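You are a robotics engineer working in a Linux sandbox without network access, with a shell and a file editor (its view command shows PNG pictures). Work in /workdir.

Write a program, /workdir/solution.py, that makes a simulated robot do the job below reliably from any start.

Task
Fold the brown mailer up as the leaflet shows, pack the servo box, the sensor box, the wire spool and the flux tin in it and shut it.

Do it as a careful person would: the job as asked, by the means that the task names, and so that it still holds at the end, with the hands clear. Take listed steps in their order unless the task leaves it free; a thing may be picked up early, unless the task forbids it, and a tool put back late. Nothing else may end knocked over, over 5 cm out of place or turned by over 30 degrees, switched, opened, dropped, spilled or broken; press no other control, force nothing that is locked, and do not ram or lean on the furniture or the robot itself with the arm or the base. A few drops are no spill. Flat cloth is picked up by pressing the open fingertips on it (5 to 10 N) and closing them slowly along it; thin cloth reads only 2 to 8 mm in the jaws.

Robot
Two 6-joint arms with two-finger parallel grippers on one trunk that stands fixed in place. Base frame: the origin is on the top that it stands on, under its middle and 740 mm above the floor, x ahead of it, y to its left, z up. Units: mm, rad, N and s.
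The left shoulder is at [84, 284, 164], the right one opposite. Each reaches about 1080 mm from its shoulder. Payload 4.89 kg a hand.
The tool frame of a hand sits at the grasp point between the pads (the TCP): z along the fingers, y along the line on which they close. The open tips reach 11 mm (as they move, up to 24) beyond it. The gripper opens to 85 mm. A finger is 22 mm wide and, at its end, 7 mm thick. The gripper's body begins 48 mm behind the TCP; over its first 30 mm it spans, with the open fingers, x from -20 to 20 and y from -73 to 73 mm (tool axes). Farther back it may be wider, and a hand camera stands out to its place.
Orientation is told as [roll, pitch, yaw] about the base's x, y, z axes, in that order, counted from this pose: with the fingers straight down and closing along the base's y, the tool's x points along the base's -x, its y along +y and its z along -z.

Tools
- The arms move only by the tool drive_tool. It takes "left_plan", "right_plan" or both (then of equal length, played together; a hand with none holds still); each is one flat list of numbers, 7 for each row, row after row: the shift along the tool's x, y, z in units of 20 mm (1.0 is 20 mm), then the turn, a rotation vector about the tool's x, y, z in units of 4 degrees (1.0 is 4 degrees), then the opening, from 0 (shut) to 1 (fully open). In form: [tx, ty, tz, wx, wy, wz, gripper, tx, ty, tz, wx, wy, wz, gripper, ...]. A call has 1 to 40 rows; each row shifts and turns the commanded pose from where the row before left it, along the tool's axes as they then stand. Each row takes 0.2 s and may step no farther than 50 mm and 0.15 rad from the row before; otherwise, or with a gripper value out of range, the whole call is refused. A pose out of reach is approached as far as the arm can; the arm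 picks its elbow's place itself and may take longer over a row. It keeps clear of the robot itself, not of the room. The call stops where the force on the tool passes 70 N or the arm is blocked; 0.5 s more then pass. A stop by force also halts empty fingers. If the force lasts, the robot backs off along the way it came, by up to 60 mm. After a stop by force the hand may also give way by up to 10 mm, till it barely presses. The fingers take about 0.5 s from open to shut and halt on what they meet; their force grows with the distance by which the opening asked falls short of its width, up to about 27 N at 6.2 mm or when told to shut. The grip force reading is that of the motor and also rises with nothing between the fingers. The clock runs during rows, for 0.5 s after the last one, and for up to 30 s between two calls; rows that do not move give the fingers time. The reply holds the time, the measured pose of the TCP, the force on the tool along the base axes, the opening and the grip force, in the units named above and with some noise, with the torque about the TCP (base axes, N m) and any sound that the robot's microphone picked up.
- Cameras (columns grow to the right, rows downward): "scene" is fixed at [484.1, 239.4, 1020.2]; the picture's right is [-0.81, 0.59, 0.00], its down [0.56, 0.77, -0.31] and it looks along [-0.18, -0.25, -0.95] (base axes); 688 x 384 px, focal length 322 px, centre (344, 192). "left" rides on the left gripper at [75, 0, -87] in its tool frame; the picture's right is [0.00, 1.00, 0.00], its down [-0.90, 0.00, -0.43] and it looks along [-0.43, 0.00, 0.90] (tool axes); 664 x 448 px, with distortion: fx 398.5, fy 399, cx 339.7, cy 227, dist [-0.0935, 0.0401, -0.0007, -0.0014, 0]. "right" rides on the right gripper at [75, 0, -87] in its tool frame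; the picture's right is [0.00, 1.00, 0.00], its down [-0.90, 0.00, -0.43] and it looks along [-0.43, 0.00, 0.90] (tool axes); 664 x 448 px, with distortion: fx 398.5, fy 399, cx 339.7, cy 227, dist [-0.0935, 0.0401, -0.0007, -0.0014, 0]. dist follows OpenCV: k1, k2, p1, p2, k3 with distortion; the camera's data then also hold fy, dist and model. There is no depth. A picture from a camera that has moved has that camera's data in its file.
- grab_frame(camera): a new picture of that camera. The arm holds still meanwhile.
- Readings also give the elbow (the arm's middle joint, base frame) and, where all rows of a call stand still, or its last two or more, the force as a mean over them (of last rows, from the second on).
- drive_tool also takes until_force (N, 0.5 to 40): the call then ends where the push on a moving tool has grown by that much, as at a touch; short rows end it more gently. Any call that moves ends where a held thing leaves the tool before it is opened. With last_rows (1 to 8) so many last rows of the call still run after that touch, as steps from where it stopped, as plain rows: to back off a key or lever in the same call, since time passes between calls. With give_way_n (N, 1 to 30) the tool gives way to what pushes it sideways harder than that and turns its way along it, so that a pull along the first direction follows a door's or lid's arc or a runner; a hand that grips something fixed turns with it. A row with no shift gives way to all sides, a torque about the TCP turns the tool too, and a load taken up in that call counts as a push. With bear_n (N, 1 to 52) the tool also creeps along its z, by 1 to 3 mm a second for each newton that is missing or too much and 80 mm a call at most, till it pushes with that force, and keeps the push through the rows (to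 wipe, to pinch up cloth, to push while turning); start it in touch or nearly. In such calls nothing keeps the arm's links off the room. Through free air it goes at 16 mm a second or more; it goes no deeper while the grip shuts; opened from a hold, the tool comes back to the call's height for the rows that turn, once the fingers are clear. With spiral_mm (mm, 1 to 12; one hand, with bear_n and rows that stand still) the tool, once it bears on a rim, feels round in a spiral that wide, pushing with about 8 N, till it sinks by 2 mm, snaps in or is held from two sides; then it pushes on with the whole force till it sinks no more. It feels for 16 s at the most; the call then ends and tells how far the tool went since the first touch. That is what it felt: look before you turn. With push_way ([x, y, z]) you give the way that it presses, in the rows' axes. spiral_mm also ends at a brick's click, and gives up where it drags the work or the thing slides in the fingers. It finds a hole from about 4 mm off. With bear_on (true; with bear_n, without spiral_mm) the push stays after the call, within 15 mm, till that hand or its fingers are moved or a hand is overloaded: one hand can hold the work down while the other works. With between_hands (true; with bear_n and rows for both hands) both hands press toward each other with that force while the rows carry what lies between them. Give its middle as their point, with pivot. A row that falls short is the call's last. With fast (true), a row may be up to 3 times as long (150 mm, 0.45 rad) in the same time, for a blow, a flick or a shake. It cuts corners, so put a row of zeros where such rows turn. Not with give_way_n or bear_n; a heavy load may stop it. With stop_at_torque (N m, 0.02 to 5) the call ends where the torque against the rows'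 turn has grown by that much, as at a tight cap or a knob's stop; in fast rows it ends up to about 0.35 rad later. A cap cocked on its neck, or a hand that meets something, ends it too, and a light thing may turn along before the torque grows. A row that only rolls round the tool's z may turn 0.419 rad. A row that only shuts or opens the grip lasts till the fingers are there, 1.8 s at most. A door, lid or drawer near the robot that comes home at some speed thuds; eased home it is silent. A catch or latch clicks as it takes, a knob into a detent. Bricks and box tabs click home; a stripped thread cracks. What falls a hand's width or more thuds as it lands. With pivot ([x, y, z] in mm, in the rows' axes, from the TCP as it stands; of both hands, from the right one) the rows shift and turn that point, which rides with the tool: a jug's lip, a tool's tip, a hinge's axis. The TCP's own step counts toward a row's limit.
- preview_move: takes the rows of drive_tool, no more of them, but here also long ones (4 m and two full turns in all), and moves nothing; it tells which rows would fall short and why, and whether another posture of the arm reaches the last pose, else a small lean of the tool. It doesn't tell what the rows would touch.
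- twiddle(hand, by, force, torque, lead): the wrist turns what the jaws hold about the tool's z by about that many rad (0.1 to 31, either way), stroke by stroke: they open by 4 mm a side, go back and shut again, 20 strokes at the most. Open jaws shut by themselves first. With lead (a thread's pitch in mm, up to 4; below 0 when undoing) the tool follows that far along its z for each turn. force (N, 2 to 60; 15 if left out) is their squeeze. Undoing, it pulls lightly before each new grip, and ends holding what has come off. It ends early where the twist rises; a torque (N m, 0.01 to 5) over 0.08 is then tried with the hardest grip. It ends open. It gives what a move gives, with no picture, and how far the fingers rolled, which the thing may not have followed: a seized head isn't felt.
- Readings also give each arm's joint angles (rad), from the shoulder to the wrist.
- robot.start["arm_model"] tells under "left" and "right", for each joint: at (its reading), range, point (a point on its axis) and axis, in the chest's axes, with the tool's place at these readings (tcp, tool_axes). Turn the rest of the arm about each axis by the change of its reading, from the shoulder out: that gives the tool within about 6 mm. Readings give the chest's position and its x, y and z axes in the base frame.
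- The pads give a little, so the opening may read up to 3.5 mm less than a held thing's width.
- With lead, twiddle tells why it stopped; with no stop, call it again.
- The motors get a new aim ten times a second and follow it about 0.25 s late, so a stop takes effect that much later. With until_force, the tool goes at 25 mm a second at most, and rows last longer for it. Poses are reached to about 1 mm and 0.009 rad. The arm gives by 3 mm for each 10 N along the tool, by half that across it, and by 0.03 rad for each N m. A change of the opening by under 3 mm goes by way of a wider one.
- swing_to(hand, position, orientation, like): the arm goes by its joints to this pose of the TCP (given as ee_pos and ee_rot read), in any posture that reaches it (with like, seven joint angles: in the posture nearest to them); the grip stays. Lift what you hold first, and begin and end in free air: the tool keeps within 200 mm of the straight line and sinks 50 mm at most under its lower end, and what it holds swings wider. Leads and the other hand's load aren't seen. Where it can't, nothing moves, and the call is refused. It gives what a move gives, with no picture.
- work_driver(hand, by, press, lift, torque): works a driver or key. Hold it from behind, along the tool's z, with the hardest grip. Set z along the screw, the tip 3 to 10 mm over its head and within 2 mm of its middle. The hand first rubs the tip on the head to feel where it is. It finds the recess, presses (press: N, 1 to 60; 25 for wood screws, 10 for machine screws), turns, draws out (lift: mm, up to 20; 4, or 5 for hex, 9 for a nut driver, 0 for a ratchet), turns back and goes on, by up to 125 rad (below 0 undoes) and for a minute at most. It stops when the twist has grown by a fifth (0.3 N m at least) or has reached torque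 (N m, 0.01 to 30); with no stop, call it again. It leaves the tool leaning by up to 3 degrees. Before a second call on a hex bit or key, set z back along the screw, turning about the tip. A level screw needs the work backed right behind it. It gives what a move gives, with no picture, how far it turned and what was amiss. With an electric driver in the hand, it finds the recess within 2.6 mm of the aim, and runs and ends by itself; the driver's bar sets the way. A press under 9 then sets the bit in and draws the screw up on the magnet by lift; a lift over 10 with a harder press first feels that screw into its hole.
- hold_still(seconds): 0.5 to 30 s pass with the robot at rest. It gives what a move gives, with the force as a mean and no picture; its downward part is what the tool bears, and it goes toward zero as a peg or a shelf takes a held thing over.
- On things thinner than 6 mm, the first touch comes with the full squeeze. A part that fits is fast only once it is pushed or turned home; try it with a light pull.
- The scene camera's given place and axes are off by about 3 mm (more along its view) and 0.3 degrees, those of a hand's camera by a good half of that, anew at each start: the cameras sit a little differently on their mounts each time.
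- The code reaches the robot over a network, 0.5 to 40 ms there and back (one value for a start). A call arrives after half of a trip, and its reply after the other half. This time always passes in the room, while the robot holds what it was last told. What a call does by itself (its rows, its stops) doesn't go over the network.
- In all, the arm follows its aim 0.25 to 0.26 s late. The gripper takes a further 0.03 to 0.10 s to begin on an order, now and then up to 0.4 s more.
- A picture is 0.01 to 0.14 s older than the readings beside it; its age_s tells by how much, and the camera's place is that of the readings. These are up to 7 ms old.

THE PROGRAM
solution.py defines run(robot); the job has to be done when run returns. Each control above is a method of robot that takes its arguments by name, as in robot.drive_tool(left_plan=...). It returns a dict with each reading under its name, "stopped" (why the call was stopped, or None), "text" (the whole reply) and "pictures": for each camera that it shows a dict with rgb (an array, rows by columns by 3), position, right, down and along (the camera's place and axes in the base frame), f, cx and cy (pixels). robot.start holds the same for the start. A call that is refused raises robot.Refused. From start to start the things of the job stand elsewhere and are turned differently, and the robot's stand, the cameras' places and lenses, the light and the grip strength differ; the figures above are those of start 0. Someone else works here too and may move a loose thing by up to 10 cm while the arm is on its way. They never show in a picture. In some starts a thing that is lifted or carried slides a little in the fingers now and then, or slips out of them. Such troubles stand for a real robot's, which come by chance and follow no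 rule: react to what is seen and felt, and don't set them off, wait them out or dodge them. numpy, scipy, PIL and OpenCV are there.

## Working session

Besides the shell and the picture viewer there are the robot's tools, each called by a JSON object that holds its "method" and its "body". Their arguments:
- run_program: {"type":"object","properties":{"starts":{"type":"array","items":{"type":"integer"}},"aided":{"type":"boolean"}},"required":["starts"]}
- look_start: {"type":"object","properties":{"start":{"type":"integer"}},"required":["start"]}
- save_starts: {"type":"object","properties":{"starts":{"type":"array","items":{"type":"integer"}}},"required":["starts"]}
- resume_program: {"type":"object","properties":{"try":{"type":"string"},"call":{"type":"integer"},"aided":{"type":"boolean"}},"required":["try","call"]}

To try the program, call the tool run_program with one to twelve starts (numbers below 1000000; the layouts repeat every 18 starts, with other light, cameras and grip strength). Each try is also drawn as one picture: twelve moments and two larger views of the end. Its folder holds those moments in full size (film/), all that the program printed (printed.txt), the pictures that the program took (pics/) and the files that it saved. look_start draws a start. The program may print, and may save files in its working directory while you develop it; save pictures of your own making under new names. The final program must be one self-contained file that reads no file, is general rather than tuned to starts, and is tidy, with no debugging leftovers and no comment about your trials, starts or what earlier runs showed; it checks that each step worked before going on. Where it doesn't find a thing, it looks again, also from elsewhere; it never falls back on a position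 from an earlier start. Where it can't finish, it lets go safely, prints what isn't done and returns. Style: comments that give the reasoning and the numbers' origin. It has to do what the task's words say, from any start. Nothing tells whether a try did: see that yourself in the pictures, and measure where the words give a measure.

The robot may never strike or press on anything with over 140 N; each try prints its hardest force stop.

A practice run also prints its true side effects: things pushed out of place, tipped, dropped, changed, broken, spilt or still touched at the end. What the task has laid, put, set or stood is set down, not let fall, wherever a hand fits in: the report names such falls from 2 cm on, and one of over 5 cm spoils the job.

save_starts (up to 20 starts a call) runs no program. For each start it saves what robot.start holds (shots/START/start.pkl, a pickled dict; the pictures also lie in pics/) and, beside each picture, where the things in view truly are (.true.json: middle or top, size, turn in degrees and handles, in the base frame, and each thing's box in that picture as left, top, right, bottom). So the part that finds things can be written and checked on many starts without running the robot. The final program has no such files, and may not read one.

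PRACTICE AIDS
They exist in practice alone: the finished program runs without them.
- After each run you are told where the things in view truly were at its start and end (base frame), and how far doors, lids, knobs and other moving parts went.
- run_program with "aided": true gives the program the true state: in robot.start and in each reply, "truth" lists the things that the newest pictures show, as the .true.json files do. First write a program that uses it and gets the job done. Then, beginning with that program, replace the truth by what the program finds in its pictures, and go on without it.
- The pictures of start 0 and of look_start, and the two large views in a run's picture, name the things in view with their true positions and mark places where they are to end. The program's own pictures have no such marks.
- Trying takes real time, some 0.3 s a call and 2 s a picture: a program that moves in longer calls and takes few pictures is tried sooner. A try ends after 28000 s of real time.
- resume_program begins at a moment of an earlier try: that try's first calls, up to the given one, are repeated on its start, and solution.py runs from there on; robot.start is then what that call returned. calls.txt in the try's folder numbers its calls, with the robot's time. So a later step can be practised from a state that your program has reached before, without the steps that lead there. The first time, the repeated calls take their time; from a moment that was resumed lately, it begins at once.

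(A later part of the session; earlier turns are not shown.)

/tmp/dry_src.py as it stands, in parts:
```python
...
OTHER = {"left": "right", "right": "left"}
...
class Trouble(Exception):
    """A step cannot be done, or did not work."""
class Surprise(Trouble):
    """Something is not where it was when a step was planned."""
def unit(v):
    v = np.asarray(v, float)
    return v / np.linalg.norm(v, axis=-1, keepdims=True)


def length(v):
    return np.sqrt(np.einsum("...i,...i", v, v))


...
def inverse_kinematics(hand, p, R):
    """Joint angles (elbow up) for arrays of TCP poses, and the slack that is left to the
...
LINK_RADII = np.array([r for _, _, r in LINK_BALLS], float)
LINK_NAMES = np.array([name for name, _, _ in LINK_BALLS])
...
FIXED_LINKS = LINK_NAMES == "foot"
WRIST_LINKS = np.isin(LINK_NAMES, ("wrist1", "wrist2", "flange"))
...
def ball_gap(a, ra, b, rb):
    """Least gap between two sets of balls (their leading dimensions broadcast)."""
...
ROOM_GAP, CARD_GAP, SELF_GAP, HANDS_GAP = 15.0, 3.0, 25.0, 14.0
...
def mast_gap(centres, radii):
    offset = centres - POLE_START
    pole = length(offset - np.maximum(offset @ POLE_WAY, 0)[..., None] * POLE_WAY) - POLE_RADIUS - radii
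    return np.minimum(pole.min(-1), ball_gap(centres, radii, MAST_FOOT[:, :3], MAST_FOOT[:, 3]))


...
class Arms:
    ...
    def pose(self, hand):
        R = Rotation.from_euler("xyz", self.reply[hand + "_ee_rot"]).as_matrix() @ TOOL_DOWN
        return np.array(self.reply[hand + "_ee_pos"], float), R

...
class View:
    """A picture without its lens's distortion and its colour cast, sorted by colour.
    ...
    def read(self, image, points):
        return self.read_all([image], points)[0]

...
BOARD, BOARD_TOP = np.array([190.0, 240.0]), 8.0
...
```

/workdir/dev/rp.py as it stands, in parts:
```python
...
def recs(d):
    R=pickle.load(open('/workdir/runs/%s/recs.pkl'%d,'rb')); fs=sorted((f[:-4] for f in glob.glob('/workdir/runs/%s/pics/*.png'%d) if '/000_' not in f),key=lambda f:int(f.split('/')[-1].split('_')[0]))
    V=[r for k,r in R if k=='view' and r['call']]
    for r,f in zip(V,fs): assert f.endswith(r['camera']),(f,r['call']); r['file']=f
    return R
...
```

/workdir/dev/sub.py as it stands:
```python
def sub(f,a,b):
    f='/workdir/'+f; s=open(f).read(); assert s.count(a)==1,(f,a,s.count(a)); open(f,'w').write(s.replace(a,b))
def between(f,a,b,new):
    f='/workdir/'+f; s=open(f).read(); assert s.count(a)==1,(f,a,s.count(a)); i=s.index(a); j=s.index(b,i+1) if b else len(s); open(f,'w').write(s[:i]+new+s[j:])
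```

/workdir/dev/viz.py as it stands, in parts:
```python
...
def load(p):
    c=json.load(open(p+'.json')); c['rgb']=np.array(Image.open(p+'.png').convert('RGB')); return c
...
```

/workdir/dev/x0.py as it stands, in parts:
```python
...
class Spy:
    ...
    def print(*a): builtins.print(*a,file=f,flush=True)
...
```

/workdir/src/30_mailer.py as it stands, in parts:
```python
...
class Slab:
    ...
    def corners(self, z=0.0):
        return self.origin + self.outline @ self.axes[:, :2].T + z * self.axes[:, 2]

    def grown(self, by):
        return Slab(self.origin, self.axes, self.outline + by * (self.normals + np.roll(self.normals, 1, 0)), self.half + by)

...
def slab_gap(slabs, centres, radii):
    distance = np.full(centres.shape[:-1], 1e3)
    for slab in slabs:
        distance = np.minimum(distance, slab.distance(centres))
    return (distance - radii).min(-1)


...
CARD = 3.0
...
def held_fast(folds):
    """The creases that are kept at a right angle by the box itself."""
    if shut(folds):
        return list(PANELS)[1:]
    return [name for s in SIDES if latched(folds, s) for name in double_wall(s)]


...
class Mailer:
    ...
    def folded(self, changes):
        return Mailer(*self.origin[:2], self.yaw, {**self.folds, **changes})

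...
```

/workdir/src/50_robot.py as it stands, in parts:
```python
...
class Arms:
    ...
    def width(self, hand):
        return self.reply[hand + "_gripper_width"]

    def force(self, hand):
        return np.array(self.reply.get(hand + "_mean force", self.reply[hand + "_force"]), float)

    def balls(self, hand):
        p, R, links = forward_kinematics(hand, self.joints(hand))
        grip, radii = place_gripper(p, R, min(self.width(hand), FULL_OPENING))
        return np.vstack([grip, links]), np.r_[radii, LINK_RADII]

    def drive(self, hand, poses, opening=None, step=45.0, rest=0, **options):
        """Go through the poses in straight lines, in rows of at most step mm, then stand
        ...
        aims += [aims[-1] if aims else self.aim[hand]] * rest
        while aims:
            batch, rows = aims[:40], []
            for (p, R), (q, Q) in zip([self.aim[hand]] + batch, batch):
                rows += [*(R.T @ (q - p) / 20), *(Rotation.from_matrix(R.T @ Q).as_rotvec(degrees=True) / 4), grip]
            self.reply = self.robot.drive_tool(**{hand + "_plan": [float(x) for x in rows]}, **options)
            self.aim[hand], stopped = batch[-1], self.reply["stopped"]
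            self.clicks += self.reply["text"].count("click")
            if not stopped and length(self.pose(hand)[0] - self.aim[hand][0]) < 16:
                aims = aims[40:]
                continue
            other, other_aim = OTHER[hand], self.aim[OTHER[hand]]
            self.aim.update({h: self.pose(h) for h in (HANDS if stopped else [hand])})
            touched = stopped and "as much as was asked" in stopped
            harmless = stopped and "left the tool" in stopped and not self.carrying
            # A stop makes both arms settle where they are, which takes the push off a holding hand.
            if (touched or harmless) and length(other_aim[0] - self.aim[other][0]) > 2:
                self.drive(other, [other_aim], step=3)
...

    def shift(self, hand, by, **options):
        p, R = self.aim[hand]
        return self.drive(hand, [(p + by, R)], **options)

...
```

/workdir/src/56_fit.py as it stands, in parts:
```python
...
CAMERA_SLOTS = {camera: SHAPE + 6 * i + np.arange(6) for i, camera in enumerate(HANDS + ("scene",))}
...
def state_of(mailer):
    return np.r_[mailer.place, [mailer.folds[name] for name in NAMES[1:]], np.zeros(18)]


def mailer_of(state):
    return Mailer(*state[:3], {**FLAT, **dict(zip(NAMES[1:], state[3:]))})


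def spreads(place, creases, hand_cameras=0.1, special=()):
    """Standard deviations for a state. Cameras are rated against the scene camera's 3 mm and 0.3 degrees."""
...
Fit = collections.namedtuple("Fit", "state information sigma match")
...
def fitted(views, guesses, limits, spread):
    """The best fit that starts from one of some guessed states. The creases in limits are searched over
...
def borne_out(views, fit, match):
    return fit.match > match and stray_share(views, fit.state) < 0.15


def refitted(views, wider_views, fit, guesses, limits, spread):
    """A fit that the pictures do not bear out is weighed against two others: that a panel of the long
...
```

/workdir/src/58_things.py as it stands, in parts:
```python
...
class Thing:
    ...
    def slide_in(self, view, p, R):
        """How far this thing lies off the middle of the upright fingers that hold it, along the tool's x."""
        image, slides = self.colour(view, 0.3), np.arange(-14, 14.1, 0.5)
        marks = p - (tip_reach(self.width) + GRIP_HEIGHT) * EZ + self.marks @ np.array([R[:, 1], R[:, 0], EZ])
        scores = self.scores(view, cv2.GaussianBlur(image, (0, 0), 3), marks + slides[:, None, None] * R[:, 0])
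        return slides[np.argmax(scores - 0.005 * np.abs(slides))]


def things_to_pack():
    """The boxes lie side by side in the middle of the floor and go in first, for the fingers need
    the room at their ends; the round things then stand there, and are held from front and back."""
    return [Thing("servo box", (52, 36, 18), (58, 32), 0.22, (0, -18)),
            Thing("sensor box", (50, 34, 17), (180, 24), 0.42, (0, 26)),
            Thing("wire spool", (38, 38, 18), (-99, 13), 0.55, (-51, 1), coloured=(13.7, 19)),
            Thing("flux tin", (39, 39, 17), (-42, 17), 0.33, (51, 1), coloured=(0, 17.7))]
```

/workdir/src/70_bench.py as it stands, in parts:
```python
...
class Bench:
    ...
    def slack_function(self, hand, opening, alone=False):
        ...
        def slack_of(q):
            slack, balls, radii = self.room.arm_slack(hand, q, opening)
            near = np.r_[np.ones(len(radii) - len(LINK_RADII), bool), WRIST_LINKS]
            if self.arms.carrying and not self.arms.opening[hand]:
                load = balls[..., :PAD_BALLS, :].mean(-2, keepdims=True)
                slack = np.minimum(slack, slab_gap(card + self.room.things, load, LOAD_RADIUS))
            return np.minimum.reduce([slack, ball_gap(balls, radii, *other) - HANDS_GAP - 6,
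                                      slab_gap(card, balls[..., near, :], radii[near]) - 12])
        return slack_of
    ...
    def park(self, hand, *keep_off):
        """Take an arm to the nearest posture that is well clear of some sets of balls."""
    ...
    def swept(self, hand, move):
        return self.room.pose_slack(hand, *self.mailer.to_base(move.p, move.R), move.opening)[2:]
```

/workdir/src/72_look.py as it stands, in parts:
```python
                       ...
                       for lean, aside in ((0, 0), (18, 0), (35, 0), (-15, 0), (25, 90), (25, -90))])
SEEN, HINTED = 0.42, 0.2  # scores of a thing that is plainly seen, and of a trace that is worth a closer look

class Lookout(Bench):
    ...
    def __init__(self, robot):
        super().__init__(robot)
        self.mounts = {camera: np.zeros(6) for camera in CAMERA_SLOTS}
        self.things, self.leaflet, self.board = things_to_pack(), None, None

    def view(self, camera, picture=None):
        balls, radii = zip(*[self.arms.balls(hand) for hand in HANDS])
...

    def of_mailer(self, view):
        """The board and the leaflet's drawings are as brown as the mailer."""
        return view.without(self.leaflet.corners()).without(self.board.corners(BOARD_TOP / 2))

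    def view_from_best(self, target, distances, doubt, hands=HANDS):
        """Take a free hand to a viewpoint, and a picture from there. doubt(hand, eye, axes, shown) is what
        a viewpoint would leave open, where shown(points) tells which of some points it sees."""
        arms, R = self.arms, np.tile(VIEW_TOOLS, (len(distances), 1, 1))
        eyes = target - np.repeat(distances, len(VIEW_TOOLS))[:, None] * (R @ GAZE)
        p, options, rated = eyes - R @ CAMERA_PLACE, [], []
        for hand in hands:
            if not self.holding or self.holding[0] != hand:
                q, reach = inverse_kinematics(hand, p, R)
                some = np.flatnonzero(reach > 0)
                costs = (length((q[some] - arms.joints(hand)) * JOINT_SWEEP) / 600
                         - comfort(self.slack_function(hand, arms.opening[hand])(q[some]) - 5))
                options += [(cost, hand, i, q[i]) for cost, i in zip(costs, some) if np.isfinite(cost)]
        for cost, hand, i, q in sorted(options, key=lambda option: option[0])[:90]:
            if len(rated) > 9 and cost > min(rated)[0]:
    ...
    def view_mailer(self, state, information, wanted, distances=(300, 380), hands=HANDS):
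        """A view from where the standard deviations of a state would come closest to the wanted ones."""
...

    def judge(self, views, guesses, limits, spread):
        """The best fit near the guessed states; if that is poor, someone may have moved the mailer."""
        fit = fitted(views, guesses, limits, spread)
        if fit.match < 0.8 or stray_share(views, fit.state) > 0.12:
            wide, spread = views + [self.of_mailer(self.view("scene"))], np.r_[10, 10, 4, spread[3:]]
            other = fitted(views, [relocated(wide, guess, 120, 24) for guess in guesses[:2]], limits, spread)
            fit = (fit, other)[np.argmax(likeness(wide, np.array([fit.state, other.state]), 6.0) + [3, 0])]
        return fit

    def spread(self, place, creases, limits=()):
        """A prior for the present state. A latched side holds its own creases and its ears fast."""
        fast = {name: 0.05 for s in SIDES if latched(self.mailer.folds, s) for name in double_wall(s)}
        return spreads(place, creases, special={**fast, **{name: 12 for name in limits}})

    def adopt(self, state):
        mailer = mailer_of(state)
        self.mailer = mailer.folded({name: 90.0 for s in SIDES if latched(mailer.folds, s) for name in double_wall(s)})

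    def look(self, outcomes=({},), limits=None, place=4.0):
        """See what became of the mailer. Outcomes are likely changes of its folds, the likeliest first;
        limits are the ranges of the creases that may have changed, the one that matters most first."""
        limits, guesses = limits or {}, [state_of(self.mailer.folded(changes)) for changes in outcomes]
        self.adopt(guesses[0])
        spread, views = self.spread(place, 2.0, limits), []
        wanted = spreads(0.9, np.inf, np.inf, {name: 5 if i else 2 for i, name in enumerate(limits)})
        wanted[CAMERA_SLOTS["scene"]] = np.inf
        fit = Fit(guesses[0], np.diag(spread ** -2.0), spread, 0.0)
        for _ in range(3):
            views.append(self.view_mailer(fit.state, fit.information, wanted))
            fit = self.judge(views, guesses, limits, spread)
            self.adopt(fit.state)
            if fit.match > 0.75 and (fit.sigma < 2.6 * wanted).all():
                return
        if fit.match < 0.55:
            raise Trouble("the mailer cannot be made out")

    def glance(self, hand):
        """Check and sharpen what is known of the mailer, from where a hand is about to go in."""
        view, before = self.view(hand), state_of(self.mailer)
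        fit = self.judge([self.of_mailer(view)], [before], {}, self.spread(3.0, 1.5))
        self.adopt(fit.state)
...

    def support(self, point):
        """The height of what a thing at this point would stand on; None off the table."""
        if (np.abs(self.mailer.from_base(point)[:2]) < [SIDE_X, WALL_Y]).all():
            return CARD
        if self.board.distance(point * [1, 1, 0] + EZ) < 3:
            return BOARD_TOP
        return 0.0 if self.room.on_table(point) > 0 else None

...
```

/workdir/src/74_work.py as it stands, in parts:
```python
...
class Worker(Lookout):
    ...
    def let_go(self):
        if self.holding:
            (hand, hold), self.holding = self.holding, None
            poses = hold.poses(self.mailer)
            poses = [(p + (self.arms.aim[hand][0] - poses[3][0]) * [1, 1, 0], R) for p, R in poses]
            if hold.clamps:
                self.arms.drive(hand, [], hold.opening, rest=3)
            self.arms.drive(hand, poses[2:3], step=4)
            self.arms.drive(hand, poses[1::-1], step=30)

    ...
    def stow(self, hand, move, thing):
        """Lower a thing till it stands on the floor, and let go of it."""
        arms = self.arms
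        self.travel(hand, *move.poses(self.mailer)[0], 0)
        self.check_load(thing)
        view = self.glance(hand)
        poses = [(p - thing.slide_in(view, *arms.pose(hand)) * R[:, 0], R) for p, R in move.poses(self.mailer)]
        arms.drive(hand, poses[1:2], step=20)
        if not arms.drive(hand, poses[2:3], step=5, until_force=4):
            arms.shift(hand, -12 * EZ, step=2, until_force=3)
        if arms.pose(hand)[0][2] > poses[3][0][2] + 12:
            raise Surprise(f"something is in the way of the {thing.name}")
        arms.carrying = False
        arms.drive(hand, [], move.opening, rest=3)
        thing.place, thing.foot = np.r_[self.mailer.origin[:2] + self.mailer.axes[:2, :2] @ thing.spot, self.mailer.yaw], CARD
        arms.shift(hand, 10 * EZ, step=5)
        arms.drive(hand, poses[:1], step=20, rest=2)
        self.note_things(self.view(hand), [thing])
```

```bash
cd /workdir && cat dev/sub.py && python3 - <<'EOF'
from dev.sub import *
f='src/72_look.py'
sub(f,'''        self.things, self.leaflet, self.board = things_to_pack(), None, None
''','''        self.things, self.leaflet, self.board = things_to_pack(), None, None
        self.doubted = False  # whether a glance has led to a second look since the last step
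''')
between(f,'    def of_mailer(self, view):','    def view_from_best(','''    def of_mailer(self, view):
        """The board and the leaflet's drawings are as brown as the mailer, and the things hide parts of it."""
        hulls = [self.leaflet.corners(), self.board.corners(BOARD_TOP / 2)]
        for thing in self.things:
            if thing.packed:
                thing.place = self.spot_for(thing)
            if thing.place is not None:
                slab = thing.slab().grown(5)
                hulls.append(np.vstack([slab.corners(slab.half), slab.corners(-slab.half)]))
        if self.arms.carrying:
            p, R = self.arms.pose(self.arms.carrying)
            hulls.append(p + LOAD_CORNERS @ R.T)
        return functools.reduce(View.without, hulls, view)

    def spot_for(self, thing):
        return self.mailer.place + self.mailer.axes @ [*thing.spot, 0]

''')
between(f,'    def judge(self, views, guesses, limits, spread):','    def support(self, point):','''    def judge(self, views, guesses, limits, spread):
        fit = fitted(views, guesses, limits, spread)
        if borne_out(views, fit, 0.8):
            return fit
        return refitted(views, views + [self.of_mailer(self.view("scene"))], fit, guesses, limits, spread)

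    def adopt(self, state):
        mailer = mailer_of(state)
        self.mailer = mailer.folded({name: 90.0 for name in held_fast(mailer.folds)})

    def look(self, outcomes=({},), limits=None, place=4.0):
        """See what became of the mailer. Outcomes are likely changes of its folds, the likeliest first;
        limits are the ranges of the creases that may have changed, the one that matters most first."""
        limits, guesses = limits or {}, [state_of(self.mailer.folded(changes)) for changes in outcomes]
        self.adopt(guesses[0])
        spread, views = spreads(place, 2.0, special={name: 12 for name in limits}), []
        wanted = spreads(0.9, np.inf, np.inf, {name: 5 if i else 2 for i, name in enumerate(limits)})
        wanted[CAMERA_SLOTS["scene"]] = np.inf
        fit = Fit(guesses[0], np.diag(spread ** -2.0), spread, 0.0)
        for _ in range(3):
            views.append(self.view_mailer(fit.state, fit.information, wanted))
            fit = self.judge(views, guesses, limits, spread)
            self.adopt(fit.state)
            if fit.match > 0.75 and (fit.sigma < 2.6 * wanted).all():
                return
        if fit.match < 0.55:
            raise Trouble("the mailer cannot be made out")

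    def glance(self, hand):
        """Check and sharpen what is known of the mailer, from where a hand is about to go in. Such a picture may
        show little of it, so one that does not fit is followed up by a proper look, but only once."""
        view = self.view(hand)
        views = [self.of_mailer(view)]
        fit = fitted(views, [state_of(self.mailer)], {}, spreads(2.2, 2.0))
        if borne_out(views, fit, 0.62):
            self.adopt(fit.state)
        elif not self.doubted:
            self.doubted = True
            raise Surprise("the mailer does not look as it did")
        return view

''')
sub(f,'''SEEN, HINTED =''','''LOAD_CORNERS = np.array(list(itertools.product((-26, 26), (-31, 31), (0, 32))))  # round a thing in the fingers, in tool axes
SEEN, HINTED =''')
EOF
grep -n "carrying" src/*.py
```

```text
def sub(f,a,b):
    f='/workdir/'+f; s=open(f).read(); assert s.count(a)==1,(f,a,s.count(a)); open(f,'w').write(s.replace(a,b))
def between(f,a,b,new):
    f='/workdir/'+f; s=open(f).read(); assert s.count(a)==1,(f,a,s.count(a)); i=s.index(a); j=s.index(b,i+1) if b else len(s); open(f,'w').write(s[:i]+new+s[j:])
src/50_robot.py:10:        self.robot, self.reply, self.carrying, self.clicks = robot, robot.start, False, 0
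src/50_robot.py:52:            harmless = stopped and "left the tool" in stopped and not self.carrying
src/70_bench.py:21:            if self.arms.carrying and not self.arms.opening[hand]:
src/72_look.py:34:        if self.arms.carrying:
src/72_look.py:35:            p, R = self.arms.pose(self.arms.carrying)
src/74_work.py:76:                    if not arms.opening[hand] and arms.width(hand) > 1 and not arms.carrying:
src/74_work.py:293:        self.grasp, arms.carrying = grasp, True
src/74_work.py:306:        arms.carrying = False
src/74_work.py:339:            self.arms.carrying = False
src/74_work.py:354:        arms.carrying = False
src/80_job.py:187:            if self.arms.carrying:
```

```bash
cd /workdir && python3 - <<'EOF'
from dev.sub import *
f='src/50_robot.py'
sub(f,'''        self.robot, self.reply, self.carrying, self.clicks = robot, robot.start, False, 0
''','''        self.robot, self.reply, self.clicks = robot, robot.start, 0
        self.carrying = None  # the hand that has one of the things to pack
''')
sub(f,'''            if not stopped and length(self.pose(hand)[0] - self.aim[hand][0]) < 16:
''','''            # A leaning tool gives by up to 0.5 mm for each newton.
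            if not stopped and length(self.pose(hand)[0] - self.aim[hand][0]) < 15 + 0.5 * length(self.force(hand)):
''')
sub(f,'''    def shift(self, hand, by, **options):''','''    def guarded(self, hand, poses, newtons, **options):
        """Drive, but never push harder than this."""
        if self.drive(hand, poses, until_force=newtons, **options):
            raise Trouble(f"the {hand} hand met more than {newtons} N")

    def shift(self, hand, by, **options):''')
f='src/70_bench.py'
sub(f,'''            near = np.r_[np.ones(len(radii) - len(LINK_RADII), bool), WRIST_LINKS]
            if self.arms.carrying and not self.arms.opening[hand]:
''','''            moving = np.r_[np.ones(len(radii) - len(LINK_RADII), bool), ~FIXED_LINKS]
            if self.arms.carrying == hand:
''')
sub(f,'''slab_gap(card, balls[..., near, :], radii[near]) - 12])''','''slab_gap(card, balls[..., moving, :], radii[moving]) - 12])''')
f='src/74_work.py'
sub(f,'self.grasp, arms.carrying = grasp, True','self.grasp, arms.carrying = grasp, hand')
s=open('/workdir/'+f).read().replace('arms.carrying = False','arms.carrying = None'); open('/workdir/'+f,'w').write(s)
sub(f,'''and arms.width(hand) > 1 and not arms.carrying:''','''and arms.width(hand) > 1 and arms.carrying != hand:''')
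sub(f,'''        if self.holding:
            (hand, hold), self.holding = self.holding, None
            poses = hold.poses(self.mailer)
''','''        if self.holding:
            hand, hold = self.holding
            way_out = self.swept(hand, hold)
            if ball_gap(*way_out, *self.arms.balls(OTHER[hand])).min() < HANDS_GAP + 6:
                with contextlib.suppress(Trouble):
                    self.park(OTHER[hand], way_out)
            poses, self.holding = hold.poses(self.mailer), None
''')
sub(f,'''        poses = [(p - thing.slide_in(view, *arms.pose(hand)) * R[:, 0], R) for p, R in move.poses(self.mailer)]
''','''        slid = thing.slide_in(view, *arms.pose(hand))
        poses = [(p - slid * R[:, 0], R) for p, R in move.poses(self.mailer)]
''')
sub(f,'''        thing.place, thing.foot = np.r_[self.mailer.origin[:2] + self.mailer.axes[:2, :2] @ thing.spot, self.mailer.yaw], CARD
''','''        thing.place, thing.foot = self.spot_for(thing), CARD
''')
EOF
grep -n "" runs/043_start11/rows.txt | awk -F'[# ]' '{print}' | grep -n -A3 -B8 "blocked" | cut -c1-260 | head -40; grep -B12 -A4 " #182 " runs/043_start0/rows.txt | cut -c1-260
```

```text
497-497:[411 t923]       judge [411] left match 0.96 stray 0.00 sig [0.9 1.1 0.4] [1.4, 7.7, 7.8, 1.3] 0.6s
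498-498:[411 t923]     look err [-0.5  4.  -0.3] back=88(+2) o+=88(+0) t+=2(+0) i+=80(+0) BAD
499-499:[411 t923] (the hands find no way to roll the right side in)
500-500: #412 l t931 [ 37.8 116.  322.2] F [0.  0.4 0.6] w0.2 t+=89 H [ 0.7 -0.   0.2] [0. 0.] 0   
501-501:[413 t931]       judge [413] left match 0.97 stray 0.00 sig [0.9 1.  0.4] [] 0.1s
502-502:[413 t931]     look err [-0.7  2.1 -0.4] t+=90(-87) BAD
503-503:[413 t931] pack the servo box
504-504: #414 r t933 [-142.6 -174.9  347.8] F [-0.3 -0.1 -0.7] w36.3  H [-0.3  0.4  0. ] [0. 0.] 0   
505:505: #415 r t936 [-295.2 -298.6  469.3] F [-0.6 -0.7 -1. ] w36.3  H [0.  1.4 0. ] [0. 0.] 0  stopped in row 8 (right hand): the arm was blocked; the commanded pose is now the measured one 
506-506: #416 r t944 [-485.1  -89.7  609.4] F [-0.2 -0.7  0.5] w36.3  H [ 0.1  0.3 -0.1] [0. 0.] 0   
507-507: #417 l t950 [-641.7 -278.2  133.7] F [-0.7 -0.2 -0.2] w72.4  H [ 0.1 -0.7 -0.3] [0. 0.] 0   
508-508:[418 t950]     things 418 left serv [ 0.8 -0.4 -0.2  0. ]
--
710-710: #591 l t1303 [-758.  -313.    45.4] F [-0.1  0.1  0.2] w38.3  H [-0.2 -0.  -0.7] [0.4 1.8] 0   
711-711: #592 l t1304 [-758.9 -313.6  105.6] F [ 0.2 -0.6 -0.3] w38.3  H [0.1 0.3 0.2] [0.4 1.8] 0   
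712-712: #593 l t1311 [ 51.9  -2.4 141.8] F [ 0.4  0.3 -0.5] w38.3  H [0.3 0.4 0.9] [0.4 1.8] 0   
713-713:[595 t1311]       judge [594] left match 0.43 stray 0.00 sig [5.8 8.4 2.4] [] 1.8s
714-714:[595 t1311]     glance moved [-61.2  99.8  -0.2] err [ 50.  103.9  -0.4]  BAD
715-715:[595 t1311] (the mailer is not as it was)
716-716: #596 l t1321 [-760.6 -312.7  118.7] F [-0.4 -0.  -0.4] w0.0  H [ 0.6 -0.1 -0.3] [0. 0.] 0   ['heard: thud']
717-717: #597 r t1322 [-675.6 -396.4  533.5] F [-0.4  0.2  0.5] w36.3  H [-0.3 -0.2 -0.3] [0. 0.] 0  stopped in row 1 (left hand): the held thing left the tool; the commanded pose is now the measured one 
718:718: #598 r t1326 [-329.6 -358.9  445.5] F [ 0.5  1.2 -0.2] w36.3  H [-0.2 -0.  -0.5] [0. 0.] 0  stopped in row 14 (right hand): the arm was blocked; the commanded pose is now the measured one 
719:719:[598 t1326]     LOOK FAILED the right arm did not get through: stopped in row 14 (right hand): the arm was blocked; the commanded pose is now the measured one
720-720:[598 t1326]     look err [0. 0. 0.]  
721-721: #599 l t1330 [-657.1 -220.   308.6] F [0.2 0.3 0.1] w0.0  H [-0.9 -0.  -0.9] [0. 0.] 0   
722-722:[600 t1330]     things 600 left flux [-0.1  0.4  0.  -0.5]
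 #172 l t364 [  1.3 -19.   37.8] F [-0.1 -0.1 -0.2] w0.0  H [-0.5  0.2 -0.9] [-0.9  0.7] -0   
 #173 l t365 [  0.5 -20.1  29.9] F [-0.3 -0.   0. ] w0.0  H [-0.3 -0.2  0.3] [-0.9  0.7] -0   
 #174 l t366 [  0.6 -20.   28.7] F [0.6 0.8 3.5] w0.0  H [-1.  -0.8  0.4] [-0.9  0.7] -0   
 #175 l t368 [  0.3 -19.9  28.2] F [ 7.5  3.  27.5] w0.0  H [-0.1  0.4 -0.4] [-0.9  0.7] -0   
 #176 l t369 [  0.2 -19.9  28.1] F [ 8.8  0.6 31.9] w0.0  H [-0.1 -0.2  0.2] [-0.9  0.7] -0   
 #177 r t371 [ 36.  246.3 229.4] F [-0.   0.6 -0.4] w0.0  H [ 7.2  1.3 33.6] [-0.9  0.7] -0   
[179 t371]       judge [178] right match 0.67 stray 0.00 sig [1.1 1.5 0.4] [] 0.9s
[179 t371]     glance moved [-1.8  0.1 -0. ] err [ 0.9  1.1 -0. ]  
[179 t371]   prepared right [ 35.  207.7 173.5] [ -0.  -42.3 -90.6] hold (array([  0. , -20.2,  29. ]), array([ -0. ,  25.9, -96.6])) cpu 35 real 889 mem 247
[179 t371] fold the back wall
 #180 r t373 [ 35.1 222.  173.5] F [-0.4  1.1  0.5] w0.0  H [ 6.6  2.1 33.6] [-0.9 -1.1] 0   
 #181 r t382 [ 35.4  75.7 106.7] F [0.6 1.  1.1] w0.0 back=91 lid=4 H [ 7.   2.2 32.8] [-0.8 -2.1] 0   
 #182 r t385 [33.7 53.4 51. ] F [ 0.2  2.4 -0.1] w0.0 back=88 lid=-7 H [ 1.  -0.   1.5] [ -3.5 -28.3] -5  stopped in row 15 (left hand): the force on the tool passed its limit at 70 N (the readings are from after the 
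[182 t385] (the right arm did not get through: stopped in row 15 (left hand): the force on the tool passed its limit at 70 N (the readings are from after the stop); the commanded pose is now the measured one)
 #183 r t387 [34.1 63.3 65.5] F [-0.3  0.6 -0.2] w0.0 back=70 lid=-6 tuck=21 H [0.2 0.  0.2] [ -5.  -37.3] -6   
 #184 r t388 [ 33.7 111.1 118. ] F [ 0.6  0.3 -0.4] w0.0 back=61 tuck=21 H [0.8 0.  0.6] [ -5.  -37.3] -6   
 #185 l t389 [ -0.  -22.9  36.6] F [ 0.2  0.3 -0.4] w0.0  H [ 0.3  0.1 -0.5] [ -5.  -37.3] -6   
```

```bash
cd /workdir && cat src/54_room.py | head -80; grep "room " runs/043_start11/log.txt | cut -c1-300; cat > /tmp/b.py <<'EOF'
exec(open('/workdir/dev/rp.py').read())
V=[r for k,r in recs('043_start11') if k=='view' and r['call']==600][0]
n=len(V['radii'])//2
print(V['radii'][n-28:n])
for h,sl in (('left',slice(0,n)),('right',slice(n,2*n))):
    B=V['balls'][sl][-len(LINK_RADII):]; print(h); 
    for nm,b,r in zip(LINK_NAMES,B,LINK_RADII): print('  ',nm,b,r,'mast %.0f'%mast_gap(b[None].astype(float),np.array([r])))
print(ball_gap(V['balls'][:n],V['radii'][:n],V['balls'][n:],V['radii'][n:]))
EOF
python3 /tmp/b.py | tail -32; sed -n 1,45p dev/x0.py
```

```text
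# ---------------------------------------------------------------------------- finding the room
# Sizes as measured in the pictures.
TABLE = np.array([850.0, 1200.0])
BOARD, BOARD_TOP = np.array([190.0, 240.0]), 8.0
LEAFLET_WIDTH, LEAFLET_FOOT, LEAFLET_SLOPE = 420.0, 96.0, np.array([0, 170.0, 265.0])
MAP_REACH = 1250.0


def top_view(views, evidence, cell, height=0.0):
    """The views' mean evidence on a level plane, as a square map round the base frame's origin (rows along x)."""
    steps = np.arange(-MAP_REACH, MAP_REACH + cell / 2, cell)
    points = np.stack([*np.meshgrid(steps, steps, indexing="ij"), np.full((len(steps),) * 2, height)], -1)
    total = sum(view.read(evidence(view) * view.free, points) for view in views)
    return total / np.maximum(sum(view.read(view.free, points) for view in views), 1)


def best_place(evidence, cell, outlines, yaws, border=0.0):
    """The (x, y, yaw) at which some outlines gather most evidence on a map while a border round
    them gathers least, and the mean evidence that they gather there."""
    half = int((max(length(np.asarray(o)).max() for o in outlines) + border) / cell) + 2
    rows, columns = [np.flatnonzero((evidence > 0.3).any(axis)) for axis in (1, 0)]
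    if not len(rows):
        return np.zeros(3), 0.0
    corner = np.maximum([rows[0] - half, columns[0] - half], 0)
    evidence, best = evidence[corner[0]:rows[-1] + half, corner[1]:columns[-1] + half].astype(np.float32), (-np.inf,)
    for yaw in yaws:
        shape = np.zeros((2 * half + 1,) * 2, np.float32)
        for outline in outlines:
            corners = (np.asarray(outline) @ turn(EZ, yaw)[:2, :2].T / cell + half)[:, ::-1]
            cv2.fillConvexPoly(shape, np.round(16 * corners).astype(np.int32), 1, shift=4)
        around = cv2.dilate(shape, np.ones((2 * int(border / cell) + 1,) * 2)) - shape
        scores = cv2.filter2D(evidence, -1, shape - 0.7 * around, borderType=cv2.BORDER_CONSTANT) / shape.sum()
        best = max(best, (scores.max(), yaw, np.unravel_index(scores.argmax(), scores.shape)))
    return np.array([*((corner + best[2]) * cell - MAP_REACH), best[1]]), best[0]


def climb(score, start, steps, rounds=4):
    """A local maximum of a function of arrays of places, by grids that get finer."""
    offsets = np.array(sorted(itertools.product((-1, 0, 1), repeat=len(start)), key=np.count_nonzero))
    place, steps = np.array(start, float), np.array(steps, float)
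    for _ in range(40):
        scores = score(place + offsets * steps)
        place = place + offsets[scores.argmax()] * steps
        if scores.argmax() == 0:
            steps, rounds = steps / 2, rounds - 1
            if not rounds:
                break
    return place, scores.max()


def centred(size):
    return rectangle(-size[0] / 2, size[0] / 2, -size[1] / 2, size[1] / 2)


def find_table(views):
    # What is neither green nor brown may still lie on the table, so it counts for less.
    evidence = top_view(views, lambda v: v.green + 0.4 * v.brown - 0.5 * (1 - v.green - v.brown), 10.0)
    yaw = best_place(evidence, 10.0, [centred(TABLE)], range(0, 180, 4))[0][2]
    place = best_place(evidence, 10.0, [centred(TABLE)], yaw + np.arange(-3, 3.1, 0.5))[0]
    return Slab(place * [1, 1, 0], turn(EZ, place[2]), centred(TABLE), 0.0)


def leaflet_slab(place):
    axes = turn(EZ, place[2])
    up = axes @ unit(LEAFLET_SLOPE)
    return Slab(place * [1, 1, 0] - LEAFLET_FOOT * axes[:, 1], np.column_stack([axes[:, 0], up, np.cross(axes[:, 0], up)]),
                rectangle(-LEAFLET_WIDTH / 2, LEAFLET_WIDTH / 2, 0, length(LEAFLET_SLOPE)), 5.0)


def find_leaflet(views, table):
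    """The leaflet leans back on its stand. It has to hide the table wherever that looks white, and nowhere where it looks green."""
    maps = []
    for view in views:
        rays = view.rays(4)
        on_table = view.enlarged(table.distance(view.eye + rays * (view.eye[2] / np.maximum(-rays[..., 2:], 1e-3))) < 1)
        green = view.green * view.free > 0.5
        table_light = np.median(view.light[green]) if green.sum() > 2000 else np.median(view.light) - 0.6
        white = (1 - view.green - view.brown) * ramp(view.light - table_light, 0.2, 0.45)
        maps.append(cv2.GaussianBlur(((white * on_table - 1.5 * view.green) * view.free).astype(np.float32), (0, 0), 3))
[0 t0]     room True table [350.  30.] 0 leaflet [529.6 136.7] -101 [(array([528., 144.]), -100.0)] board [ 255. -310.] 164 [(array([ 254., -313.]), 166.0)] blank [125.  70. -85.]
[7 t11]     room True table [350.  30.] 0 leaflet [525.6 138.8] -103 [(array([528., 144.]), -100.0)] board [ 255. -310.] 164 [(array([ 254., -313.]), 166.0)] blank [125.  75. -85.]
   flange [ 257.3 -161.8  481.9] 44.0 mast 320
right
   foot [  60.  -420.    24.6] 72.0 mast 298
   foot [  60.  -420.    90.2] 72.0 mast 304
   foot [  60. -420.  164.] 72.0 mast 322
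   shoulder [  34.6 -355.8  164. ] 64.0 mast 267
   shoulder [   4.1 -278.9  164. ] 64.0 mast 192
   upper [  19.  -287.8  226.9] 52.0 mast 220
   upper [  28.1 -284.2  285.6] 52.0 mast 221
   upper [  37.3 -280.6  344.2] 52.0 mast 225
   upper [  46.4 -277.   402.9] 52.0 mast 230
   upper [  55.6 -273.3  461.6] 52.0 mast 237
   upper [  64.7 -269.7  520.3] 52.0 mast 246
   elbow [  69.7 -253.7  583.2] 60.0 mast 236
   elbow [  96.2 -320.6  583.2] 60.0 mast 306
   elbow [ 117.9 -375.5  583.2] 60.0 mast 363
   fore [ 176.3 -366.4  595.1] 42.0 mast 408
   fore [ 219.1 -349.5  604.6] 42.0 mast 425
   fore [ 261.9 -332.5  614.1] 42.0 mast 445
   fore [ 304.8 -315.6  623.6] 42.0 mast 469
   fore [ 347.6 -298.6  633.1] 42.0 mast 496
   fore [ 390.4 -281.6  642.7] 42.0 mast 525
   fore [ 433.2 -264.7  652.2] 42.0 mast 557
   wrist1 [ 485.3 -260.5  662.5] 45.0 mast 600
   wrist1 [ 458.6 -193.2  662.5] 45.0 mast 552
   wrist1 [ 432.9 -128.2  662.5] 45.0 mast 511
   wrist2 [ 410.  -137.3  657.9] 45.0 mast 490
   wrist2 [ 469.4 -113.8  669.9] 45.0 mast 545
   wrist2 [524.3 -92.1 680.9] 45.0 mast 596
   flange [522.5 -95.1 695.5] 44.0 mast 599
   flange [530.1 -82.  632.3] 44.0 mast 590
75.15512084960938

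# ======== dev harness
import time
LOG=True; LOOK=False; SPLIT=0; LAYOUT=2
np.set_printoptions(precision=1,suppress=True,linewidth=200)
TN={'front':'front wall','back':'back wall','lid':'lid','tuck':'tuck flap'}
for s_,w_ in ((1,'right'),(-1,'left')):
    for a_,b_ in (('front ear','front ear'),('back ear','back ear'),('wing','lid wing'),('outer','outer wall'),('top','wall top'),('inner','inner wall')): TN[a_,s_]=w_+' '+b_
SHORT={k:(k if isinstance(k,str) else ''.join(w[0] for w in k[0].split())+'+-'[k[1]<0]) for k in TN}
def wall(point,inward):
    n=heading(inward); return Slab(np.array([*point,0.])-n*500,np.column_stack([np.cross(EZ,n),EZ,n]),rectangle(-3000,3000,-100,2000),500)
def leaflet_true(c,yaw):
    M=turn(EZ,yaw); up=unit(M@[0,170,265.]); x=M[:,0]
    return Slab(np.array([c[0],c[1],0])+M@[0,-96,0],np.column_stack([x,up,np.cross(x,up)]),rectangle(-212,212,0,318),5)
LAY={0:((306,-88,73),(-180,-100,90),(258,287,13),420),1:((32,-217,-38),(367,54,-42),(368,-481,127),'B'),2:((323,-148,96),(-176,-100,89),(234,256,-99),420),3:((302,-85,120),(-180,-100,105),(275,279,32),420),
5:((302,-85,62),(-180,-20,90),(273,366,-10),420),6:((213,-89,70),(-228,-100,100),(238,346,-11),368),7:((212,-92,62),(-228,-100,85),(120,240,99),368),8:((13,-237,5),(367,27,-37),(414,-552,24),'B'),9:((252,-144,57),(-180,-100,90),(81,229,97),420),
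10:((21,-196,-24),(341,66,-41),(450,-440,0),'B'),11:((126,80,-87),(528,144,-100),(254,-313,166),'C'),12:((200,-107,127),(-228,-100,90),(255,263,-100),368),13:((62,-210,-40),(402,15,-58),(400,-520,0),'B'),14:((56,-205,-65),(361,45,-56),(376,-535,73),'B'),
15:((32,-207,-16),(352,60,-32),(406,-560,148),'B'),16:((149,-39,-96),(527,122,-86),(264,-382,-29),'C'),17:((253,-73,103),(-228,-100,105),(208,251,-87),368)}
def true_room(k):
    m,l,bd,fam=LAY[k]; corner,inw={'B':((365,-810),45),'C':((-70,-590),0)}.get(fam) or ((fam,530),180)
    c=np.array([*corner,0.]); table=Slab(c,turn(EZ,inw),rectangle(0,850,0,1200),0)
    return Room(table,[wall(corner,inw+90),wall((c+850*heading(inw))[:2],inw+180)],[leaflet_true(l,l[2]),Slab([bd[0],bd[1],13],turn(EZ,bd[2]),rectangle(-95,95,-120,120),14)])
class Spy:
    def __init__(s,robot): s.r=robot; s.start=robot.start; s.T={}; s.seen=set(); s.note(robot.start); s.log=False; s.b=None; s.n=0; s.told={}
    def note(s,l):
        s.seen=set()
        for t in l.get('truth',[]): s.T[t['name']]=t; s.seen.add(t['name'])
        return l
    def folds(s,every=False): return ' '.join('%s%s=%d'%(SHORT[k],'' if 'brown mailer '+n in s.seen else '?',s.T['brown mailer '+n]['now']) for k,n in TN.items() if 'brown mailer '+n in s.T and abs(s.T['brown mailer '+n]['now'])>1 and (every or s.told.get(k)!=round(s.T['brown mailer '+n]['now'])) and not s.told.update({k:round(s.T['brown mailer '+n]['now'])}))
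    def __getattr__(s,name):
        f=getattr(s.r,name)
        def g(**k):
            key=[x for x in k if x.endswith('_plan')]
            if s.log and SPLIT and key and len(k[key[0]])>7*SPLIT:
                P=k[key[0]]
                for i in range(0,len(P),7*SPLIT):
                    l=g(**{**k,key[0]:P[i:i+7*SPLIT]})
                    if l['stopped']: break
                return l
            l=s.note(f(**k)); s.n+=1
            if s.log and name in('drive_tool','hold_still'):
                h=s.h='left' if 'left_plan' in k else 'right' if 'right_plan' in k else s.h; m=s.b.mailer; t=s.T.get('brown mailer',{})
                F=np.array(l.get(h+'_mean force',l[h+'_force']))
                print(' #%d %s t%.0f'%(s.n,h[0],l['time']),m.from_base(np.array(l[h+'_ee_pos'])),'F',F@m.axes,'w%.1f'%l[h+'_gripper_width'],s.folds(),'H',np.array(l[OTHER[h]+'_force'])@m.axes,m.from_base(np.array(t.get('centre',[0,0,0])))[:2],t.get('yaw'),t.get('tilt') or '',(l['stopped'] or '')[:70],[x for x in l['text'].split('\n') if 'ound' in x or 'lick' in x or 'hear' in x or 'thud' in x] or '')
            return l
```

```bash
cd /workdir && cat shots/11/pics/000_scene.json | head -c 600; echo; ls runs/043_start11 ; ls runs/043_start11/pics | head -100 | tr '\n' ' '; grep -n "^ *59[5-9]\|^ *41[4-6]" runs/043_start11/calls.txt | cut -c1-400; python3 - <<'EOF'
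import pickle
s=pickle.load(open('/workdir/shots/11/start.pkl','rb')); print(s['text'][:1500])
EOF
```

```text
{"position": [75.3, 799.4, 541.0], "right": [-0.9851, -0.1719, 0.0], "down": [-0.0776, 0.4445, -0.8924], "along": [0.1534, -0.8791, -0.4512], "f": 520.6, "cx": 344.0, "cy": 192.0, "age_s": 0.038}
calls.txt
film
film.png
log.txt
pics
printed.txt
recs.pkl
rows.txt
solution.py
000_left.json 000_left.png 000_right.json 000_right.png 000_scene.json 000_scene.png 003_right.json 003_right.png 005_left.json 005_left.png 008_left.json 008_left.png 009_scene.json 009_scene.png 012_left.json 012_left.png 015_left.json 015_left.png 017_left.json 017_left.png 022_right.json 022_right.png 025_right.json 025_right.png 027_right.json 027_right.png 031_left.json 031_left.png 042_left.json 042_left.png 045_right.json 045_right.png 054_left.json 054_left.png 069_left.json 069_left.png 071_left.json 071_left.png 073_left.json 073_left.png 082_right.json 082_right.png 086_left.json 086_left.png 094_right.json 094_right.png 104_right.json 104_right.png 111_left.json 111_left.png 121_left.json 121_left.png 122_scene.json 122_scene.png 124_left.json 124_left.png 131_right.json 131_right.png 141_right.json 141_right.png 148_left.json 148_left.png 159_left.json 159_left.png 162_right.json 162_right.png 170_left.json 170_left.png 182_left.json 182_left.png 188_right.json 188_right.png 197_left.json 197_left.png 205_left.json 205_left.png 211_left.json 211_left.png 212_scene.json 212_scene.png 214_right.json 214_right.png 215_scene.json 215_scene.png 217_right.json 217_right.png 218_scene.json 218_scene.png 221_left.json 221_left.png 233_right.json 233_right.png 238_left.json 238_left.png 247_left.json 247_left.png 248_scene.json 248_scene.png 250_left.json 250_left.png 414:414 933.4 s drive_tool
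415:415 935.6 s drive_tool
416:416 943.5 s drive_tool
595:595 1311.0 s grab_frame
596:596 1320.6 s drive_tool
597:597 1322.0 s drive_tool
598:598 1326.0 s drive_tool
599:599 1329.6 s drive_tool
time: 0.0
left_ee_pos: [386.0, -44.4, 317.1]
left_ee_rot: [0.0, 0.0, 0.0]
left_force: [-0.5, 0.2, -1.0]
left_torque: [0.01, 0.01, 0.0]
left_gripper_width: 85.3
left_grip_force: 0.1
left_joint angles: [0.721, 0.141, 0.0, 1.494, 1.637, 1.571, 0.721]
left_elbow: [100.9, 376.9, 586.2]
right_ee_pos: [390.8, -402.5, 276.1]
right_ee_rot: [0.0, 0.0, 0.0]
right_force: [-0.4, -0.1, 0.8]
right_torque: [-0.01, 0.05, -0.01]
right_gripper_width: 85.0
right_grip_force: 0.0
right_joint angles: [-0.365, -0.459, 0.0, 2.1, 1.639, 1.571, -0.365]
right_elbow: [-113.2, -347.8, 545.3]
chest position: [-0.0, -0.1, 164.2]
chest axes: [[1.0, 0.0004, 0.0], [-0.0004, 1.0, 0.0], [0.0, 0.0, 1.0]]
```

View /workdir/runs/043_start11/film.png

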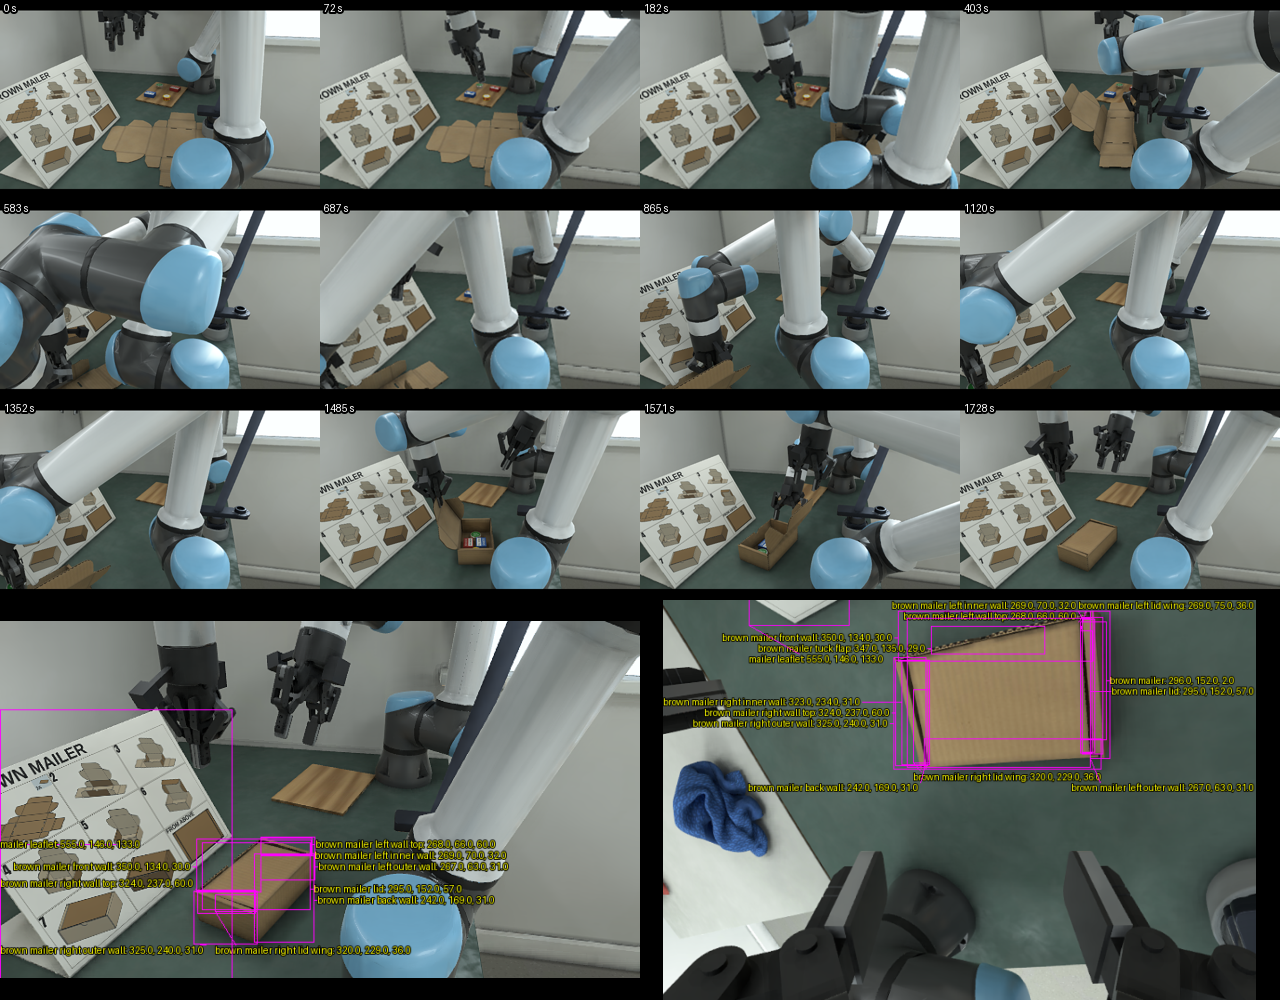

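```bash
cd /workdir && cat > /tmp/b.py <<'EOF'
exec(open('/workdir/dev/rp.py').read())
VS={r['call']:r for k,r in recs('043_start11') if k=='view'}
print([c for c in VS if 405<c<425 or 580<c<605])
V=VS[600]; n=len(V['radii'])//2
def pose(B):
    B=B.astype(float); G=B[:n-len(LINK_RADII)]; z=unit(G[-6]-G[-5]); x=unit(G[-2]-G[-4]); x=unit(x-z*(x@z)); return G[-6]+120*z,np.column_stack([x,np.cross(z,x),z])
p,R=pose(V['balls'][n:]); print(p,R[:,2],inverse_kinematics('right',p,R)[0]*57.3)
for c in VS:
    if 405<c<425 or 580<c<605:
        U=VS[c]; print(c,U['camera'],[ (pose(U['balls'][sl])[0],inverse_kinematics(h,*pose(U['balls'][sl]))[0]*57.3) for h,sl in (('left',slice(0,n)),('right',slice(n,2*n)))],'gap %.0f'%ball_gap(U['balls'][:n],U['radii'][:n],V['balls'][n:],V['radii'][n:]))
EOF
python3 /tmp/b.py; grep -h "blocked" runs/04[23]_start*/rows.txt | cut -c1-150; sed -n '80,200p' src/54_room.py | grep -n -A16 "def walls_by"
```

```text
[411, 413, 418, 582, 584, 587, 594, 595, 600, 602]
[552.4 -43.4 445.5] [ 0.1  0.2 -1. ] [ 21.6   9.5  68.8  88.9  81.7 -87.6]
411 left [(array([369.5, 507.2, 272.9]), array([ -55.3,  -30.5,  122.8,   85.5,   73. , -116.3])), (array([399.7, 341.9, 152.3]), array([56.8, 51.4, 43.8, 95.4, 90.2, 89.5]))] gap 294
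413 left [(array([354.1, 523. , 322.3]), array([ -59.6,  -31.3,  115.6,   76.7,   73.8, -120.6])), (array([399.7, 341.9, 152.3]), array([56.8, 51.4, 43.8, 95.4, 90.2, 89.5]))] gap 291
418 left [(array([ 315.2, -261.4,  133. ]), array([ 58.8,  35.5,  74.6, 110.1,  89.8, -41.2])), (array([241.8, -28. , 609.6]), array([46.7,  2.2, 45.9, 48.6, 89.4, 79.3]))] gap 104
582 left [(array([363.3, 331.5, 313. ]), array([  9.3, -30.1, 122.4, 101.7, 113.3, 156.9])), (array([ 534.1, -320.8,  428.2]), array([ -4.3,  -2.4,  80.4,  77.9,  89.9, -34.2]))] gap 277
584 right [(array([363.9, 331.4, 313. ]), array([  9.3, -30. , 122.4, 101.8, 113.3, 156.9])), (array([ 333.9, -347.7,  333.3]), array([ -5.5, -23.8, 108.6,  72.5,  98.5, -34.5]))] gap 276
587 left [(array([ 279.1, -378.3,  136. ]), array([ 65.4,  50.7,  47.4,  98.1,  90.1, 145.2])), (array([ 395.6, -354.4,  533.9]), array([-12.1, -16.5,  75.1,  58.7,  89.9, -42.3]))] gap 85
594 left [(array([462.7, 468.9, 141.9]), array([-26.1,  -7.2, 128.2, 121.1,  90.1,  30.5])), (array([ 395.6, -354.4,  533.9]), array([-12.1, -16.5,  75.1,  58.7,  89.9, -42.2]))] gap 395
595 scene [(array([462.7, 468.9, 141.9]), array([-26.1,  -7.2, 128.2, 121.1,  90.1,  30.5])), (array([ 395.6, -354.4,  533.9]), array([-12.1, -16.5,  75.1,  58.7,  89.9, -42.2]))] gap 395
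600 left [(array([ 257.3, -243. ,  307.9]), array([ 57.6,  14.1,  88.5, 124.1,  76.9,  60.2])), (array([552.4, -43.4, 445.5]), array([ 21.6,   9.5,  68.8,  88.9,  81.7, -87.6]))] gap 75
602 left [(array([ 277.9, -379.6,  132.5]), array([65.5, 50.9, 47.6, 98.6, 90.1, 45.7])), (array([553.1, -44.4, 445.5]), array([ 21.5,   9.5,  68.8,  88.9,  81.7, -87.6]))] gap 74
 #3 l t11 [ 55.8 334.3 461.5] F [-0.4  0.3  0.5] w85.3  H [-1.   0.3  0.2] [3.4 6.8] 2  stopped in row 9 (left hand): the arm was blocked; the command
 #415 r t936 [-295.2 -298.6  469.3] F [-0.6 -0.7 -1. ] w36.3  H [0.  1.4 0. ] [0. 0.] 0  stopped in row 8 (right hand): the arm was blocked; the comma
 #598 r t1326 [-329.6 -358.9  445.5] F [ 0.5  1.2 -0.2] w36.3  H [-0.2 -0.  -0.5] [0. 0.] 0  stopped in row 14 (right hand): the arm was blocked; the 
[598 t1326]     LOOK FAILED the right arm did not get through: stopped in row 14 (right hand): the arm was blocked; the commanded pose is now the meas
 #3 l t8 [123.  353.6 432.7] F [-0.5  0.4  0.7] w85.2  H [-0.1 -0.8 -0.4] [-5.5  1.9] 0  stopped in row 6 (left hand): the arm was blocked (forearm on
41:def walls_by(table, leaflet, board):
42-    """The table stands in a corner of the room: one wall is behind the leaflet, the other at the packing board's end."""
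43-    walls = []
44-    for axis, toward in ((0, heading(leaflet[2] + 90)), (1, board * [1, 1, 0] - table.origin)):
45-        out = table.axes[:, axis] * np.sign(table.axes[:, axis] @ toward)
46-        walls.append(Slab(table.origin + out * (TABLE[axis] / 2 + 500), np.column_stack([np.cross(EZ, out), EZ, out]),
47-                          rectangle(-3000, 3000, -100, 2000), 500.0))
48-    return walls
49-
```

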